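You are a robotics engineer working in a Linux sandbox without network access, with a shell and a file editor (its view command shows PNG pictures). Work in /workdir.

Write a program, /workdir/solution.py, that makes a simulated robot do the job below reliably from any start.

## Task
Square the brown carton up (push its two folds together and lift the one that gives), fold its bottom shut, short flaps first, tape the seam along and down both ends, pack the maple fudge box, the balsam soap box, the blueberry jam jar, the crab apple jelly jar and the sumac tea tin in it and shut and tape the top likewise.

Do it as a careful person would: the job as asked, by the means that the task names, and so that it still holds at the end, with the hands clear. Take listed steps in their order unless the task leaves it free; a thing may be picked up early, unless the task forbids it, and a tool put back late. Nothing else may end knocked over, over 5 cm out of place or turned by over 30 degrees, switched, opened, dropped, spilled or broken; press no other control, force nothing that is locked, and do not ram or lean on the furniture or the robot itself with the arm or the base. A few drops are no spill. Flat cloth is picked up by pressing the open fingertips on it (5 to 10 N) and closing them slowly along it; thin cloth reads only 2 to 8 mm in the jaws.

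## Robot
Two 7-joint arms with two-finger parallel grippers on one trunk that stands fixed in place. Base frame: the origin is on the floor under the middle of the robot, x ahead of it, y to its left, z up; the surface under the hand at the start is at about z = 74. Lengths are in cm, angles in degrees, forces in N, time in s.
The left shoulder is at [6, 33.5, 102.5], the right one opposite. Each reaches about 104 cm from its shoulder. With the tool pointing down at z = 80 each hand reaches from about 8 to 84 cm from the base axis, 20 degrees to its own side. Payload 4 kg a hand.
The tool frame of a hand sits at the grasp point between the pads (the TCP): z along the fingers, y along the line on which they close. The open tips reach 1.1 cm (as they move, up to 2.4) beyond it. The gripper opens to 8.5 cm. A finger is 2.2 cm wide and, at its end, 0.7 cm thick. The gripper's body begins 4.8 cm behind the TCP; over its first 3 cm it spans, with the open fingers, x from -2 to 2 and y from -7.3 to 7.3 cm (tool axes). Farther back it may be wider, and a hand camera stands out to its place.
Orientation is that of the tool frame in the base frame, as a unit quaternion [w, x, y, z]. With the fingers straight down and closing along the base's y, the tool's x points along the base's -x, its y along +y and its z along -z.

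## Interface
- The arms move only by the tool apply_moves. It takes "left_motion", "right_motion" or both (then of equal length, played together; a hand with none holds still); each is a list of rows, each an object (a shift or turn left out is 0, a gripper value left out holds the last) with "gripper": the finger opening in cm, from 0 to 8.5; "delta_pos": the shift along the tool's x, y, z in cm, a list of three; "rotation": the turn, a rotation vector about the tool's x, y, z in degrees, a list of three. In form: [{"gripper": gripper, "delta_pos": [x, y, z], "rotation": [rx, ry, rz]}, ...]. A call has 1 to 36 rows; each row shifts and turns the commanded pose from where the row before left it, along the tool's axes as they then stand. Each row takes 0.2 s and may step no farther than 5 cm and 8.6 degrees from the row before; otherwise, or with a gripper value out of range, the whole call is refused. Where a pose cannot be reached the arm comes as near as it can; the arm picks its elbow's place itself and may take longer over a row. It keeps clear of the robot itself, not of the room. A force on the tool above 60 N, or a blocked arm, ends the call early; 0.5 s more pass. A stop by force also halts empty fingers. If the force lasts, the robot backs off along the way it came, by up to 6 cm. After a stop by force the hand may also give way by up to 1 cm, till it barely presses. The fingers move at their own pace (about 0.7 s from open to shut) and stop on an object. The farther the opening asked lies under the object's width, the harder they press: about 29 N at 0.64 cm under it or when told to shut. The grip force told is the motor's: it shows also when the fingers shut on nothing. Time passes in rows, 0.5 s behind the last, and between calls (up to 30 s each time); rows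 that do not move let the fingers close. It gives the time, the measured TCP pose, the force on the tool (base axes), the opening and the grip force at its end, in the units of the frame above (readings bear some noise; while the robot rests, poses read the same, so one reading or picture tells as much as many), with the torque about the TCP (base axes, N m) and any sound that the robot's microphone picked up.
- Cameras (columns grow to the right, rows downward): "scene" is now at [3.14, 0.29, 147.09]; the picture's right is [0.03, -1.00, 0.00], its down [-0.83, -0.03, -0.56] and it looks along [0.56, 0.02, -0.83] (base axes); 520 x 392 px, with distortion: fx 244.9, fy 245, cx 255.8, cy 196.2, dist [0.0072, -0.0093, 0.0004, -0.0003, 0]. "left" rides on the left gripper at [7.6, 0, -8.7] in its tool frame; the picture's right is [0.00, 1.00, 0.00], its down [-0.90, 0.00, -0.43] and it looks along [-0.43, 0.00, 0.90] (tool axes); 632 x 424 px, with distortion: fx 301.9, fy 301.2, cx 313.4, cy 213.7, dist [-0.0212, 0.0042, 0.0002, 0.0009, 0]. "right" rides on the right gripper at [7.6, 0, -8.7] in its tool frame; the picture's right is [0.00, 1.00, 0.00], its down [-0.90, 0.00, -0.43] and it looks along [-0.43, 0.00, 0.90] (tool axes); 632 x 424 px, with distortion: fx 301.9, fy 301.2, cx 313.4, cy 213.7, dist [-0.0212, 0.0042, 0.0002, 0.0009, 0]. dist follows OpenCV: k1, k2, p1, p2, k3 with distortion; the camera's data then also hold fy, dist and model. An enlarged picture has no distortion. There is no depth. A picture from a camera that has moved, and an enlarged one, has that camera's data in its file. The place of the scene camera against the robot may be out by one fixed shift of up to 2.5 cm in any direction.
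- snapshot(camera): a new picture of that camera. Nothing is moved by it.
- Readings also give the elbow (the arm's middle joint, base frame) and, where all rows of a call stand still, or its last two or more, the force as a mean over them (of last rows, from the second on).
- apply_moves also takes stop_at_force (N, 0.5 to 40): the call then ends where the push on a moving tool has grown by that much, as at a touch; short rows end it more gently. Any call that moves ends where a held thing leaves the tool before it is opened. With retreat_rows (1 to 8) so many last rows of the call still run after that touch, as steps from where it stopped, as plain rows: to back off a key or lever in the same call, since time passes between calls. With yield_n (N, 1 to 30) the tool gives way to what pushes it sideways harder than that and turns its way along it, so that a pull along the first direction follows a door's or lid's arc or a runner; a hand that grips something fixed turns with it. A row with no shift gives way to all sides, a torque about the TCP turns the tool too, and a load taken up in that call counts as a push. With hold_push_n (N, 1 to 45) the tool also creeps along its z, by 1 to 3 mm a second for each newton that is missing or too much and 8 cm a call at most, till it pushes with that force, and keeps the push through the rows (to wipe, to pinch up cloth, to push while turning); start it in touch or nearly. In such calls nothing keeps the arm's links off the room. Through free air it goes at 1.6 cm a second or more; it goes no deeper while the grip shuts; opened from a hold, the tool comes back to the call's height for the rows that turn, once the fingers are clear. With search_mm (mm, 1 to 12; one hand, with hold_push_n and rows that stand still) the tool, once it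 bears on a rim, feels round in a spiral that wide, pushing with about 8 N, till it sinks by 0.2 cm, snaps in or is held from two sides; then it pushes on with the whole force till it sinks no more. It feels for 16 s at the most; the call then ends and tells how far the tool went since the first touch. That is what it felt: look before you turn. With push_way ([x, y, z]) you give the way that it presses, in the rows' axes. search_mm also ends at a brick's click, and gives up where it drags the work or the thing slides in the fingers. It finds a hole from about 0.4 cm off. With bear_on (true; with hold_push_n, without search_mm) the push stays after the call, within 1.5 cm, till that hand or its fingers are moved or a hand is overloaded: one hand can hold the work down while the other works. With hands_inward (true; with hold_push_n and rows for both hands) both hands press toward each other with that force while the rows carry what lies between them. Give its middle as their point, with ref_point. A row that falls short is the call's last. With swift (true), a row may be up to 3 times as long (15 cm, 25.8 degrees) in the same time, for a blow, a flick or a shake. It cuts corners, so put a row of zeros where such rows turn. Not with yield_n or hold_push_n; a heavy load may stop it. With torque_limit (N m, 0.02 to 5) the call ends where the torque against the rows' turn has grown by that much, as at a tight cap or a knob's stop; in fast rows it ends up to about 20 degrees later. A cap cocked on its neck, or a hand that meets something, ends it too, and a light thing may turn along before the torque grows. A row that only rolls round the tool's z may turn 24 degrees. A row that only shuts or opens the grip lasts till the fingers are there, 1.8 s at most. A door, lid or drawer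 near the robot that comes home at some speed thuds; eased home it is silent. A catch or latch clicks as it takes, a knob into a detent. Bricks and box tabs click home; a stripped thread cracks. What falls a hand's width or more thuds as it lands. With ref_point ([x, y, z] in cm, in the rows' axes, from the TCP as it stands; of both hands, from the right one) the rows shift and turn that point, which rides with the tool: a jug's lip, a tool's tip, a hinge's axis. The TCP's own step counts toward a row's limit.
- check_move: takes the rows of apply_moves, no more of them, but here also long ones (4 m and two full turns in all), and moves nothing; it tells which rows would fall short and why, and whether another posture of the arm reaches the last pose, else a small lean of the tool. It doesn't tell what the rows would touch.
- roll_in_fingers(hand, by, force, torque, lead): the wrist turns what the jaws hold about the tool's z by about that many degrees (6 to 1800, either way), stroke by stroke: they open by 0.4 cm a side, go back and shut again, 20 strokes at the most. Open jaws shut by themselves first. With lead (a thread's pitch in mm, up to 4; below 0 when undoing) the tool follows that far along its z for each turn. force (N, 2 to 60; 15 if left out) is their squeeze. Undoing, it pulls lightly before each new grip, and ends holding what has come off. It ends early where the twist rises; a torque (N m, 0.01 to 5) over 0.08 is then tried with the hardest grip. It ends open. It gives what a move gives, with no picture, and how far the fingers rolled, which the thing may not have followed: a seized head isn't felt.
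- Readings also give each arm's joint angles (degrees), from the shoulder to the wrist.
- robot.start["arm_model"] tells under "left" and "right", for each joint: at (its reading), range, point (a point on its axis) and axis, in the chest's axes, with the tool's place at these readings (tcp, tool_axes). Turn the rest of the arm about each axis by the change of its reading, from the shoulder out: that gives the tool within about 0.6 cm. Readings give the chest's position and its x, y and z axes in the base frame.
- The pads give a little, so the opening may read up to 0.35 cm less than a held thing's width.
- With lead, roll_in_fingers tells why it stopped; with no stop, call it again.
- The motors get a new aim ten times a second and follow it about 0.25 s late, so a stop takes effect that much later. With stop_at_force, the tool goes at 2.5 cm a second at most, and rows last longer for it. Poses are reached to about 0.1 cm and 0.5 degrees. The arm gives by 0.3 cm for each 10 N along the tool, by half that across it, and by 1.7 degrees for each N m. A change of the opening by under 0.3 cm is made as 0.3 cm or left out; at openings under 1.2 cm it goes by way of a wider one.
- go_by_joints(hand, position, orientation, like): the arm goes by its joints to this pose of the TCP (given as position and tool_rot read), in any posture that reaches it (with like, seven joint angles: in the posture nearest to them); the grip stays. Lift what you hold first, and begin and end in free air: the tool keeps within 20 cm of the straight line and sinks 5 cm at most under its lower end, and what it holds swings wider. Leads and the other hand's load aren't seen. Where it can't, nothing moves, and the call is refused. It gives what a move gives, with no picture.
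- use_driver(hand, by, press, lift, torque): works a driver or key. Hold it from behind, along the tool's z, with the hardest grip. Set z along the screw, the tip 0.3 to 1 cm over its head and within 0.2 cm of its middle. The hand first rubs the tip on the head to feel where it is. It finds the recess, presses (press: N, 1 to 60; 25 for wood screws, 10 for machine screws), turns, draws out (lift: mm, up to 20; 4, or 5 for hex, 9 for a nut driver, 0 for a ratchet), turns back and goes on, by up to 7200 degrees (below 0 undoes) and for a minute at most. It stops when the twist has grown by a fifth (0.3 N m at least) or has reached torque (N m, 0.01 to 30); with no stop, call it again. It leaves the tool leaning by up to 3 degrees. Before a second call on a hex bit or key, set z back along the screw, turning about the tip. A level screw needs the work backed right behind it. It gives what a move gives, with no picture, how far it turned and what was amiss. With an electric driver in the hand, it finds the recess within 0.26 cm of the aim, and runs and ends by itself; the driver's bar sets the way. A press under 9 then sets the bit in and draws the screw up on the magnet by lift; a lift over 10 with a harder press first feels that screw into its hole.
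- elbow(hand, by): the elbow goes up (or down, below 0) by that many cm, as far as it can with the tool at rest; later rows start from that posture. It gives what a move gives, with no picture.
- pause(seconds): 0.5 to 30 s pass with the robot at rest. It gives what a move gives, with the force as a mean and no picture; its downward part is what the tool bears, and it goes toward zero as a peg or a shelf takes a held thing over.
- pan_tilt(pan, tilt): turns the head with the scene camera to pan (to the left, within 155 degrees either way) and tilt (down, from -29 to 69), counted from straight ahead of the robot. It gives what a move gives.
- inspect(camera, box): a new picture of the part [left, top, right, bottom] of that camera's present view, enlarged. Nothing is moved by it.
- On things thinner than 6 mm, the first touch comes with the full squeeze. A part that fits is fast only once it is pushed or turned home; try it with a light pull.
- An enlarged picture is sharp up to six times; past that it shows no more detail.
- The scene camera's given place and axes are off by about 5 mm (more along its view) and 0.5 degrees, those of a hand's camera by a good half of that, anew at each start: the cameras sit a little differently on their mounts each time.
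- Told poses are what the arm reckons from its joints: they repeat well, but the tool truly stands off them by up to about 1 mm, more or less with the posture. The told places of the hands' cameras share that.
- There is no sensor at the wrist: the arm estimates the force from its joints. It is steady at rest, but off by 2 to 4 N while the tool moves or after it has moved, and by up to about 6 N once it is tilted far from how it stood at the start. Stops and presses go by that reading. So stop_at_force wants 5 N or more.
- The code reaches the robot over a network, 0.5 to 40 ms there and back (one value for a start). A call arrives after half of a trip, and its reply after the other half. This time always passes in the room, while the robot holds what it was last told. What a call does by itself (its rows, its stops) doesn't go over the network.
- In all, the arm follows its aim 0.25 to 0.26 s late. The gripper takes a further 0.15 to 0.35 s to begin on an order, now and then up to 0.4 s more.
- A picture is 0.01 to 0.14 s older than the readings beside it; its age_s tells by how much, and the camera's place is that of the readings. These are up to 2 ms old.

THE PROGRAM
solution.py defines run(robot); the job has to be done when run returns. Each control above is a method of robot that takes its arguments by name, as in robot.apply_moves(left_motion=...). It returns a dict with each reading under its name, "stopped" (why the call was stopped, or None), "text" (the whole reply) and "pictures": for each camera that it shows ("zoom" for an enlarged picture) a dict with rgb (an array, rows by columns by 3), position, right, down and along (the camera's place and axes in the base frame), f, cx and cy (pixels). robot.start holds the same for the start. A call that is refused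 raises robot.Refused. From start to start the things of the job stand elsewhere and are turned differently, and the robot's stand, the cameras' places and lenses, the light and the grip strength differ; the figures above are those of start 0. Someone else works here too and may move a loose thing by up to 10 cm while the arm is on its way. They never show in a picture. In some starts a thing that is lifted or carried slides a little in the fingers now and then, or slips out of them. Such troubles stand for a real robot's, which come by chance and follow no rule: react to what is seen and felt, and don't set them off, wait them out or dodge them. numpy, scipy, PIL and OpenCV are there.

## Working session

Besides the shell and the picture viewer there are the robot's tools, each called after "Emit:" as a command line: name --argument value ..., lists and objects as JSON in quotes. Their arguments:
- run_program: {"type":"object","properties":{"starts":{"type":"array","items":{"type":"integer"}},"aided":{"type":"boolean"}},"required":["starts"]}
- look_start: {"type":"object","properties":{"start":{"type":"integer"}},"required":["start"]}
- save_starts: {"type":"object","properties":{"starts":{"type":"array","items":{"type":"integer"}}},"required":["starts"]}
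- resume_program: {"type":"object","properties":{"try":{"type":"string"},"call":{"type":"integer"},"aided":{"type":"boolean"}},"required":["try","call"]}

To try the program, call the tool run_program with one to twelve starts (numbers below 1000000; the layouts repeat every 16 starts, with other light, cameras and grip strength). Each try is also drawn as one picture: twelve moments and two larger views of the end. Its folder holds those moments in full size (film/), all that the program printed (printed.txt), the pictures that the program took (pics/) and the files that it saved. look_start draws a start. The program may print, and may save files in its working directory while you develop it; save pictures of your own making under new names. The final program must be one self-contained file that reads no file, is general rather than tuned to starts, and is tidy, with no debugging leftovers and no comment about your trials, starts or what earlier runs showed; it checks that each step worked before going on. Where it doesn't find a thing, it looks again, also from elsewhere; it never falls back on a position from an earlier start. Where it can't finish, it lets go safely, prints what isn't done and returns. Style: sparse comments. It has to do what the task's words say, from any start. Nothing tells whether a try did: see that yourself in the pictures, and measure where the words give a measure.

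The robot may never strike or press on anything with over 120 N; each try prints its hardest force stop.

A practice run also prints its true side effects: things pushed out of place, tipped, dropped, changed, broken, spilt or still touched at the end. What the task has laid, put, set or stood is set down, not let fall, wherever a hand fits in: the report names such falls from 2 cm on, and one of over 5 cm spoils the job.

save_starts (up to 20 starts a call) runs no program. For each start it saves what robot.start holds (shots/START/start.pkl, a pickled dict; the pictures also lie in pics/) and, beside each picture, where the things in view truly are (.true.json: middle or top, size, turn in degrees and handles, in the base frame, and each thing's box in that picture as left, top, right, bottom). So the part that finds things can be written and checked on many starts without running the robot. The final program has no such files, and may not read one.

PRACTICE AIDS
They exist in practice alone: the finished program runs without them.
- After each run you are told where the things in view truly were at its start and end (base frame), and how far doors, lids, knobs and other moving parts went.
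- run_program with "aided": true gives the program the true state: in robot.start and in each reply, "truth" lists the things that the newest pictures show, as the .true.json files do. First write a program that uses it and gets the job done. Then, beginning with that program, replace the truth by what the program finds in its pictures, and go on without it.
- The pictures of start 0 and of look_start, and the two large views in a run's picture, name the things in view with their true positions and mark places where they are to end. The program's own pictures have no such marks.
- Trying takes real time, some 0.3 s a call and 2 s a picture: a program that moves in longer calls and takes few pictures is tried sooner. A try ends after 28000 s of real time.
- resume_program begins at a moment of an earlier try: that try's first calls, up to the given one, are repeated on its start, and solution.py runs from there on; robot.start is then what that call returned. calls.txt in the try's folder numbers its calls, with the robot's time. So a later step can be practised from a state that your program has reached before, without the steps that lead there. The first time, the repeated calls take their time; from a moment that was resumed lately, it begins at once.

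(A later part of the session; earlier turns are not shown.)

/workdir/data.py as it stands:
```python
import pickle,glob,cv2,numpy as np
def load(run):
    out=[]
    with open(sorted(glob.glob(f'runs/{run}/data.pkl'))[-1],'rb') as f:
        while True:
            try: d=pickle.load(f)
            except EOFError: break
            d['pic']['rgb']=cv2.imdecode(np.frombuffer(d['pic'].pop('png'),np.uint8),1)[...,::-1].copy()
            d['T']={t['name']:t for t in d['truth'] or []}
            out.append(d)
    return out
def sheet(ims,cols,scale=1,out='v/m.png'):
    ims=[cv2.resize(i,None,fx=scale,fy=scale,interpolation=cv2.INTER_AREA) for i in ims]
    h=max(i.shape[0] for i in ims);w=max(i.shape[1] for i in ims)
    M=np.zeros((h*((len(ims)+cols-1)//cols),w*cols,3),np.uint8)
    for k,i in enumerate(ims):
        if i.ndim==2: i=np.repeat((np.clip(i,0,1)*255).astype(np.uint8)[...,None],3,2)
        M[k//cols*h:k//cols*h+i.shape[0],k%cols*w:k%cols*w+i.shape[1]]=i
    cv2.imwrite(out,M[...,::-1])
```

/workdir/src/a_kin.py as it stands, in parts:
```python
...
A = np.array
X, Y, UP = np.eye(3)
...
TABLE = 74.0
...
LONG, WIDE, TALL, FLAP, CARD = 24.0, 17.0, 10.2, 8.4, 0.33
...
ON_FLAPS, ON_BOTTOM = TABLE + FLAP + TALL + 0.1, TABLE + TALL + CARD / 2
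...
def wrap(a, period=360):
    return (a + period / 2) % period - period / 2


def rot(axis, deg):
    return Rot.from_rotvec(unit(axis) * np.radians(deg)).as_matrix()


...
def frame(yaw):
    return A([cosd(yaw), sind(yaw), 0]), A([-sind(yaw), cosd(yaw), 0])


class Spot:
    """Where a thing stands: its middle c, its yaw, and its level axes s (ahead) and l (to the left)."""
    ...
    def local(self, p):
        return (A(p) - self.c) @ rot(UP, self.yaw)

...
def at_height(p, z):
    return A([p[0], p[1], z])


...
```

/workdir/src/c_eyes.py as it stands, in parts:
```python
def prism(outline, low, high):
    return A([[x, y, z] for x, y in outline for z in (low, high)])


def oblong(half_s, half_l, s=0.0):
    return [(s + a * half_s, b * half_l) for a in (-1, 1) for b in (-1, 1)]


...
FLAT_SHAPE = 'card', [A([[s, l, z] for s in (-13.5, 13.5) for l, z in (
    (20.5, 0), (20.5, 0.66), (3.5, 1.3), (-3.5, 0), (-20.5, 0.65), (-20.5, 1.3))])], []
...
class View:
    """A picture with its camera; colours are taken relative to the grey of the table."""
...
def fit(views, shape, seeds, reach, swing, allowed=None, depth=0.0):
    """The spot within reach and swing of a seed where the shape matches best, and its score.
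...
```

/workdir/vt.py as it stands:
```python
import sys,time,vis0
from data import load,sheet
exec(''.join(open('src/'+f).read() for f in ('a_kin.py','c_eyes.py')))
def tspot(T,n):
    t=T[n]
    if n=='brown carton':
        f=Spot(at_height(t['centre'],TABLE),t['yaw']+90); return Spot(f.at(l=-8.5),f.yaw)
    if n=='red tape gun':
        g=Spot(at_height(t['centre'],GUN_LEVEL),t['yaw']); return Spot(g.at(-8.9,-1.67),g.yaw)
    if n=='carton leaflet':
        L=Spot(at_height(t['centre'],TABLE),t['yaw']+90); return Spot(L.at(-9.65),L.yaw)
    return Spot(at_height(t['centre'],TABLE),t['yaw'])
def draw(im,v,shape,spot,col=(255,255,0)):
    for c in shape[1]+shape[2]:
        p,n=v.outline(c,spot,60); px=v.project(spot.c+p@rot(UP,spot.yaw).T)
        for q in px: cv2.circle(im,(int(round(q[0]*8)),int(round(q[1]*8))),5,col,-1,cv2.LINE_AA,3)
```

View /workdir/v/m.png

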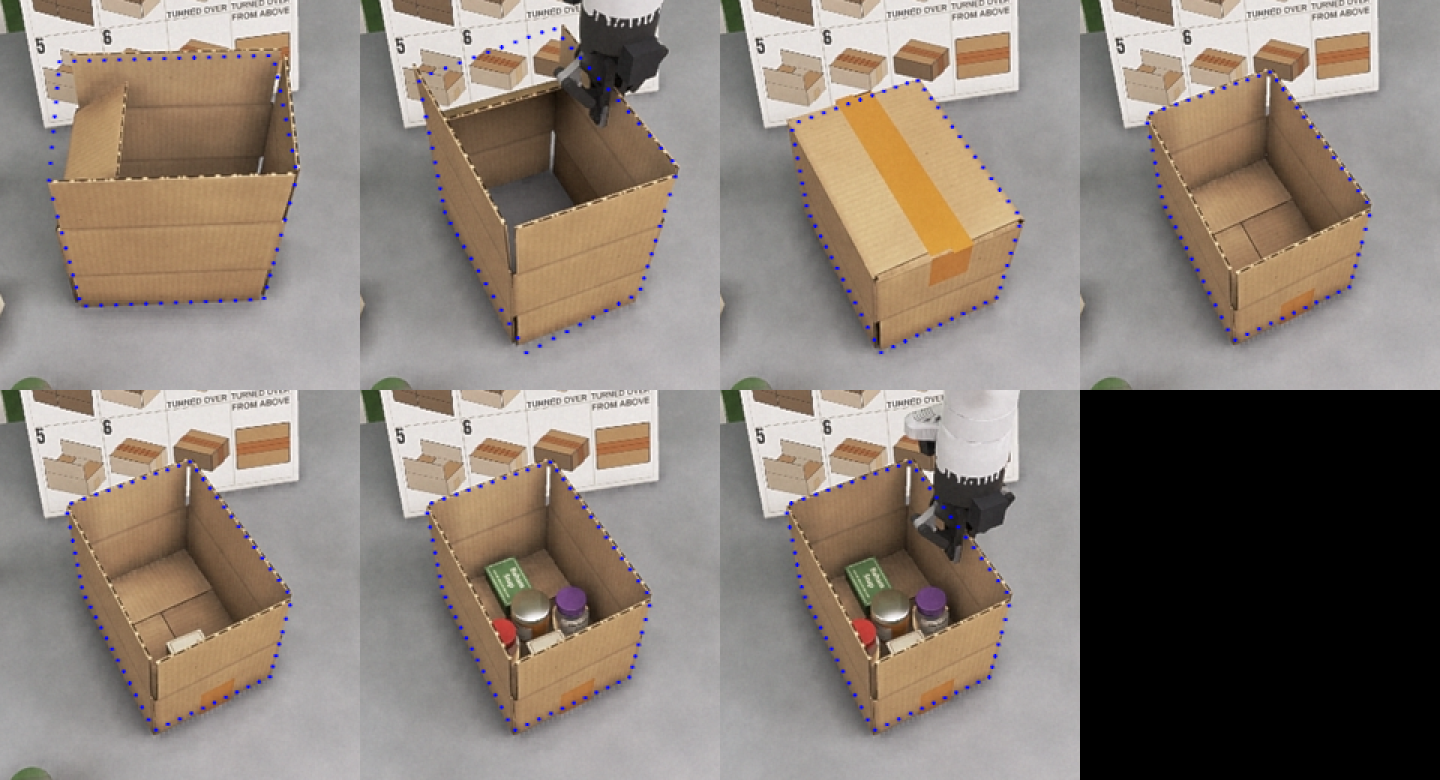

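```bash
cd /workdir && grep -n "off prior" runs/043*/log.txt | cut -c1-120; grep -B1 "off prior" runs/043*/log.txt | grep snap | sed -n '1,4p;10,11p' | cut -c1-230; grep -A75 "step 6" runs/043*/log.txt | grep -E "tape:|feel" | cut -c1-150 | head -42
```

```text
81:carton locked off prior [0.8 0.1 0. ] 1.0
89:carton locked off prior [ 0.1 -0.   0. ] 0.2
164:carton shut off prior [-0.7  0.1  0. ] 0.0
188:carton open off prior [ 0.1 -0.   0. ] -0.8
192:carton open off prior [0. 0. 0.] 0.0
209:carton open off prior [0. 0. 0.] 0.0
226:carton open off prior [0. 0. 0.] 0.0
243:carton open off prior [0. 0. 0.] 0.0
259:carton open off prior [0. 0. 0.] 0.0
277:carton open off prior [0. 0. 0.] 0.0
284:carton open off prior [0. 0. 0.] 0.0
74 t0 carton:477 snap    [39.5, -10.2, 87.6] -99/90 fbf=-2 rbf=-0 rtf=-0
81 t0 carton:477 snap    [45.9, -4.0, 87.7] -165/90 bbf=-0 btf=-0 fbf=-2 lbf=49 ltf=0 lw=85 rbf=-0
153 t0 carton:477 snap    [45.2, -4.1, 87.6] -165/90 bbf=90 btf=1 rbf=90
176 t0 carton:477 snap    [46.0, -4.0, 79.2] 14/90 btf=1 ltf=-0
257 t0 carton:477 snap    [46.0, -4.0, 79.2] 14/90 btf=1 ltf=-0
263 t0 carton:477 snap    [46.0, -4.0, 79.2] 14/90 bbf=90 btf=0 ftf=0 lbf=90 ltf=-0 lw=88 rtf=-0
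115 t284 tape:1042 appl r[68.9,-6.6,104.0] F[4,1,-4] g2.2/24   [45.2, -4.1, 87.6] -166/90 bbf=90 fbf=90 lbf=90 lw=88 rbf=90 rtf=-0
116 t285 feel_wall:1018 appl r[68.3,-6.8,104.1] F[5,0,-6] g2.2/23   [45.2, -4.1, 87.6] -166/90 bbf=90 fbf=90 lbf=90 lw=88 rbf=90 rtf=-0
117 t286 feel_wall:1018 appl r[68.0,-6.8,104.1] F[5,0,-4] g2.2/24   [45.2, -4.1, 87.6] -166/90 bbf=90 fbf=90 lbf=90 lw=88 rbf=90 rtf=-0
118 t286 feel_wall:1018 appl r[67.7,-6.9,104.0] F[5,1,-4] g2.2/24   [45.2, -4.1, 87.6] -166/90 bbf=90 fbf=90 lbf=90 lw=88 rbf=90 rtf=-0
119 t287 feel_wall:1018 appl r[67.5,-7.0,104.0] F[6,0,-4] g2.2/24   [45.2, -4.1, 87.6] -166/90 bbf=90 fbf=90 lbf=90 lw=88 rbf=90 rtf=-0
120 t288 feel_wall:1018 appl r[67.2,-7.1,104.1] F[6,0,-4] g2.2/24   [45.2, -4.1, 87.6] -166/90 bbf=90 fbf=90 lbf=90 lw=88 rbf=90 rtf=-0
121 t288 feel_wall:1018 appl r[66.8,-7.2,104.0] F[6,1,-4] g2.2/24   [45.2, -4.1, 87.6] -166/90 bbf=90 fbf=90 lbf=90 lw=88 rbf=90 rtf=-0
122 t289 feel_wall:1018 appl r[66.6,-7.2,104.0] F[7,1,-4] g2.2/24   [45.2, -4.1, 87.6] -166/90 bbf=90 fbf=90 lbf=90 lw=88 rbf=90 rtf=-0
123 t290 feel_wall:1018 appl r[66.3,-7.3,104.2] F[9,1,-4] g2.2/24   [45.2, -4.1, 87.6] -166/90 bbf=90 fbf=90 lbf=90 lw=88 rbf=90 rtf=-0
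124 t293 tape:1045 appl r[67.7,-6.9,109.2] F[8,1,-5] g2.2/24  rip, rip [45.0, -4.1, 87.8] -166/90 bbf=90 btf=0 fbf=90 lbf=90 rbf=90 rtf=-0
125 t298 tape:1048 appl r[51.5,-11.4,110.6] F[8,2,-1] g2.2/24  rip [45.2, -4.0, 87.6] -166/90 bbf=90 btf=0 fbf=90 lbf=90 rbf=90 rtf=-0
126 t301 tape:1050 appl r[43.3,-13.5,110.7] F[8,1,4] g2.2/24  rip, rip [45.2, -4.0, 87.6] -166/90 bbf=90 btf=0 fbf=90 lbf=90 rbf=90 rtf=-0
127 t303 tape:1052 appl l[39.3,-14.8,95.9] F[-1,-2,-1] g7.0/0 stopped in row 4 (left hand): the held thing left the tool; the commanded pose is now th
128 t304 tape:1052 appl l[39.5,-15.0,98.4] F[-1,-1,1] g7.0/0   [45.2, -4.0, 87.6] -166/90 bbf=90 fbf=90 lbf=90 lw=88 rbf=90 rtf=-0
129 t308 tape:1053 appl l[46.1,-4.5,95.5] F[0,0,0] g5.0/0   [45.2, -4.0, 87.6] -166/90 bbf=90 fbf=90 ftf=2 lbf=90 lw=88 rbf=90
130 t310 tape:1054 appl l[46.2,-4.8,95.1] F[-1,2,22] g5.2/4   [45.2, -4.3, 87.6] -166/90 bbf=90 fbf=90 ftf=-0 lbf=90 lw=88 rbf=90
131 t318 tape:1056 appl r[20.7,-19.6,105.4] F[4,1,-2] g2.2/24  rip, rip, rip, rip [45.3, -4.3, 87.6] -166/90 bbf=90 fbf=90 ftf=-0 lbf=90 lw=88 rbf=90
132 t318 feel_wall:1018 appl r[21.2,-19.6,105.4] F[4,0,-2] g2.2/24   [45.3, -4.3, 87.6] -166/90 bbf=90 fbf=90 ftf=-0 lbf=90 lw=88 rbf=90
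133 t319 feel_wall:1018 appl r[21.5,-19.5,105.4] F[4,1,-3] g2.2/24   [45.3, -4.3, 87.6] -166/90 bbf=90 fbf=90 ftf=-0 lbf=90 lw=88 rbf=90
134 t320 feel_wall:1018 appl r[21.8,-19.4,105.4] F[5,0,-2] g2.2/24   [45.3, -4.3, 87.6] -166/90 bbf=90 fbf=90 ftf=-0 lbf=90 lw=88 rbf=90
135 t320 feel_wall:1018 appl r[22.0,-19.4,105.4] F[2,1,-3] g2.2/24   [45.3, -4.3, 87.6] -166/90 bbf=90 fbf=90 ftf=-0 lbf=90 lw=88 rbf=90
136 t321 feel_wall:1018 appl r[22.2,-19.2,105.4] F[1,-1,-2] g2.2/23  rip [45.3, -4.3, 87.6] -166/90 bbf=90 fbf=90 ftf=-0 lbf=90 lw=88 rbf=90
137 t322 feel_wall:1018 appl r[22.4,-19.2,105.3] F[0,-1,-1] g2.2/24   [45.3, -4.3, 87.6] -166/90 bbf=90 fbf=90 ftf=-0 lbf=90 lw=88 rbf=90
138 t325 tape:1060 appl r[22.6,-19.1,100.4] F[1,-2,0] g2.2/24  rip [45.3, -4.3, 87.6] -166/90 bbf=90 fbf=90 ftf=-0 lbf=90 lw=88 rbf=90
139 t327 tape:1063 appl r[22.6,-19.3,114.0] F[6,1,-5] g2.2/23  snap [45.3, -4.3, 87.6] -166/90 bbf=90 fbf=90 ftf=-0 lbf=90 lw=88 rbf=90
140 t330 tape:1064 appl r[53.9,-28.5,114.3] F[4,1,-4] g2.2/24   [45.3, -4.3, 87.6] -166/90 bbf=90 fbf=90 ftf=-0 lbf=90 lw=88 rbf=90
141 t331 tape:1066 appl l[46.1,-4.5,95.2] F[2,0,2] g5.0/0 stopped in row 3 (left hand): the held thing left the tool; the commanded pose is now the me
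142 t333 tape:1066 appl l[46.2,-4.8,99.1] F[1,-1,-1] g5.0/0   [45.2, -4.1, 87.6] -165/90 bbf=90 fbf=90 ftf=1 lbf=90 lw=88 rbf=90
143 t334 tape:1067 appl l[44.0,3.0,103.0] F[1,1,0] g5.0/0   [45.2, -4.1, 87.6] -165/90 bbf=90 fbf=90 ftf=1 lbf=90 lw=88 rbf=90
144 t338 tape:1068 appl r[39.7,-54.8,91.2] F[1,2,-2] g2.2/24   [45.2, -4.1, 87.6] -165/90 bbf=90 fbf=90 ftf=1 lbf=90 lw=88 rbf=90
145 t343 tape:1069 appl r[39.6,-54.9,76.9] F[0,0,-1] g2.2/24   [45.2, -4.1, 87.6] -165/90 bbf=90 fbf=90 ftf=1 lbf=90 lw=88 rbf=90
146 t344 tape:1070 appl r[39.6,-54.9,76.9] F[0,0,1] g5.0/0   [45.2, -4.1, 87.6] -165/90 bbf=90 fbf=90 ftf=1 lbf=90 lw=88 rbf=90
147 t346 tape:1071 appl r[39.6,-54.8,90.9] F[1,1,1] g5.0/0   [45.2, -4.1, 87.6] -165/90 bbf=90 fbf=90 ftf=1 lbf=90 lw=88 rbf=90
148 t349 tape:1073 go_b l[64.2,9.0,105.6] F[-1,-1,0] g5.0/0   [45.2, -4.1, 87.6] -165/90 bbf=90 fbf=90 ftf=1 lbf=90 ltf=0 lw=88 rbf=90
149 t352 tape:1073 go_b l[60.7,25.8,102.5] F[0,0,0] g5.0/0   [45.2, -4.1, 87.6] -165/90 bbf=90 btf=1 fbf=90 lbf=90 lw=88 rbf=90
150 t355 tape:1073 go_b l[33.0,54.0,104.0] F[0,0,1] g5.0/0   [45.2, -4.1, 87.6] -165/90 bbf=90 btf=1 rbf=90 rtf=-0
151 t364 tape:1073 go_b r[33.1,-54.0,104.0] F[2,1,0] g5.0/0   [45.2, -4.1, 87.6] -165/90 bbf=90 btf=1 rbf=90
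```

```bash
cd /workdir && export OMP_NUM_THREADS=1 && cat > t.py <<'E'
exec(open('vt.py').read())
np.set_printoptions(suppress=True,linewidth=200)
D=load('043*'); T=D[8]['T']; t=tspot(T,'brown carton')
print([n for n in D[10]['T']]); print({k:v for k,v in D[12]['T']['brown carton left wall'].items()}); print(D[12]['T']['brown carton'])
for i in (12,19):
  for n,x in D[i]['T'].items():
    if 'carton ' in n and 'centre' in x: print(n,x['centre'],x.get('size'),x.get('yaw'),x.get('now'))
E
python3 t.py
```

```text
['brown carton', 'maple fudge box', 'brown carton inside', 'balsam soap box', 'blueberry jam jar', 'crab apple jelly jar', 'sumac tea tin', 'red tape gun', 'brown carton right bottom flap', 'brown carton right wall', 'brown carton right top flap', 'brown carton front bottom flap']
{'name': 'brown carton left wall', 'centre': [59.2, -9.5, 87.6], 'moves': 'turns', 'axis': [0.0, 0.0, 1.0], 'pivot': [60.5, -17.9, 87.6], 'now': 85.3, 'shut_open': [90.0, 0.0]}
{'name': 'brown carton', 'centre': [45.9, -4.0, 87.7], 'size': [24.0, 10.1, 0.4], 'yaw': -165.0, 'tilt': 90, 'foot_top_z': [82.6, 92.7]}
brown carton back bottom flap [48.9, -21.1, 97.0] None None -0.2
brown carton back wall [48.9, -21.1, 87.7] None None 94.7
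brown carton left bottom flap [56.0, -10.0, 95.1] None None 49.4
brown carton right bottom flap [35.6, -15.6, 96.7] None None -0.0
brown carton left wall [59.2, -9.5, 87.6] None None 85.3
brown carton front bottom flap [45.9, -3.8, 97.0] None None -2.2
brown carton right wall [35.6, -15.6, 87.7] None None 85.3
brown carton back top flap [48.9, -21.1, 78.3] None None -0.1
brown carton left top flap [59.2, -9.5, 78.7] None None 0.0
brown carton back top flap [50.9, -20.6, 88.6] None None 1.1
brown carton left top flap [36.7, -15.4, 88.2] None None -0.0
```

```bash
cd /workdir && export OMP_NUM_THREADS=1 && cat >> vt.py <<'E'
def tbox(T,z):
    g=lambda n:A(T['brown carton'+n]['centre']) if 'brown carton'+n in T else None
    f=g(''); yaw=T['brown carton']['yaw']
    if g(' back wall') is not None: c=(f+g(' back wall'))/2
    elif g(' left wall') is not None and g(' right wall') is not None: c=(g(' left wall')+g(' right wall'))/2
    else:
        w=g(' left wall') if g(' left wall') is not None else g(' right wall'); s=frame(yaw)[0]
        if w is None: return None
        c=w-s*12*np.sign((w-f)@s)
    return Spot(at_height(c,z),wrap(yaw-45,180)+45)
E
cat > t.py <<'E'
exec(open('vt.py').read())
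np.set_printoptions(suppress=True,linewidth=200)
D=load('043*'); T=D[8]['T']; t=tspot(T,'brown carton')
f,sc=fit([View(D[8]['pic'])],FLAT_SHAPE,[t],4,3,depth=2.2); turn=t.yaw-f.yaw; sh=t.c-rot(UP,turn)@f.c; print(f.c-t.c,turn,sc)
ims=[]
def shp(low,top,sh,rim,hl=12.25,hw=8.83):
    o=[(s+l*sh/8.5,l) for s,l in oblong(hl,hw)]
    return 'card',[prism(o,low,top)],[prism(o,top,top)]*rim
for i,z,top in ((9,ON_FLAPS,ON_FLAPS+FLAP),(11,ON_FLAPS,ON_FLAPS+FLAP),(16,ON_FLAPS,ON_FLAPS+.2),(18,ON_BOTTOM,ON_BOTTOM+FLAP),(24,ON_BOTTOM,ON_BOTTOM+FLAP),(42,ON_BOTTOM,ON_BOTTOM+FLAP)):
    t=tbox({**D[i+1]['T'],**D[i]['T']},z); v=View(D[i]['pic'],sh,turn)
    if t is None: continue
    for rim in (0,1):
        (f,sc),k=max(((fit([v],shp(TABLE-z,top-z,k,rim),[t],1.5,3),k) for k in (-.9,-.6,-.3,0,.3,.6,.9)),key=lambda x:x[0][1])
        print(D[i]['kind'],rim,t.local(f.c).round(2),round(f.yaw-t.yaw,1),round(sc,2),k)
    im=cv2.resize(D[i]['pic']['rgb'],None,fx=1,fy=1); draw(im,v,shp(TABLE-z,top-z,k,1),f,(0,0,255)); ims.append(im[70:330,60:300])
sheet(ims[:4],4,1.7)
E
rm -f v/m.png; python3 t.py
```

```text
[ 0.27521328  0.60849821 -2.57574704] -0.38023052902148435 0.67162585
carton locked 0 [-0.34 -0.25  0.  ] -0.4 0.55 0.9
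carton locked 1 [-0.33 -0.32  0.  ] -0.0 0.51 0.9
carton locked held 0 [-0.03 -0.03  0.  ] -0.5 0.59 0.6
carton locked held 1 [ 0.02 -0.08  0.  ] -0.2 0.55 0.6
carton shut 0 [-0.03 -0.2   0.  ] -0.6 0.76 0.3
carton shut 1 [ 0.05 -0.22  0.  ] -0.5 0.67 0.3
carton open held 0 [ 0.25 -0.14  0.  ] 0.2 0.66 -0.3
carton open held 1 [ 0.27 -0.23  0.  ] 0.5 0.63 -0.3
```

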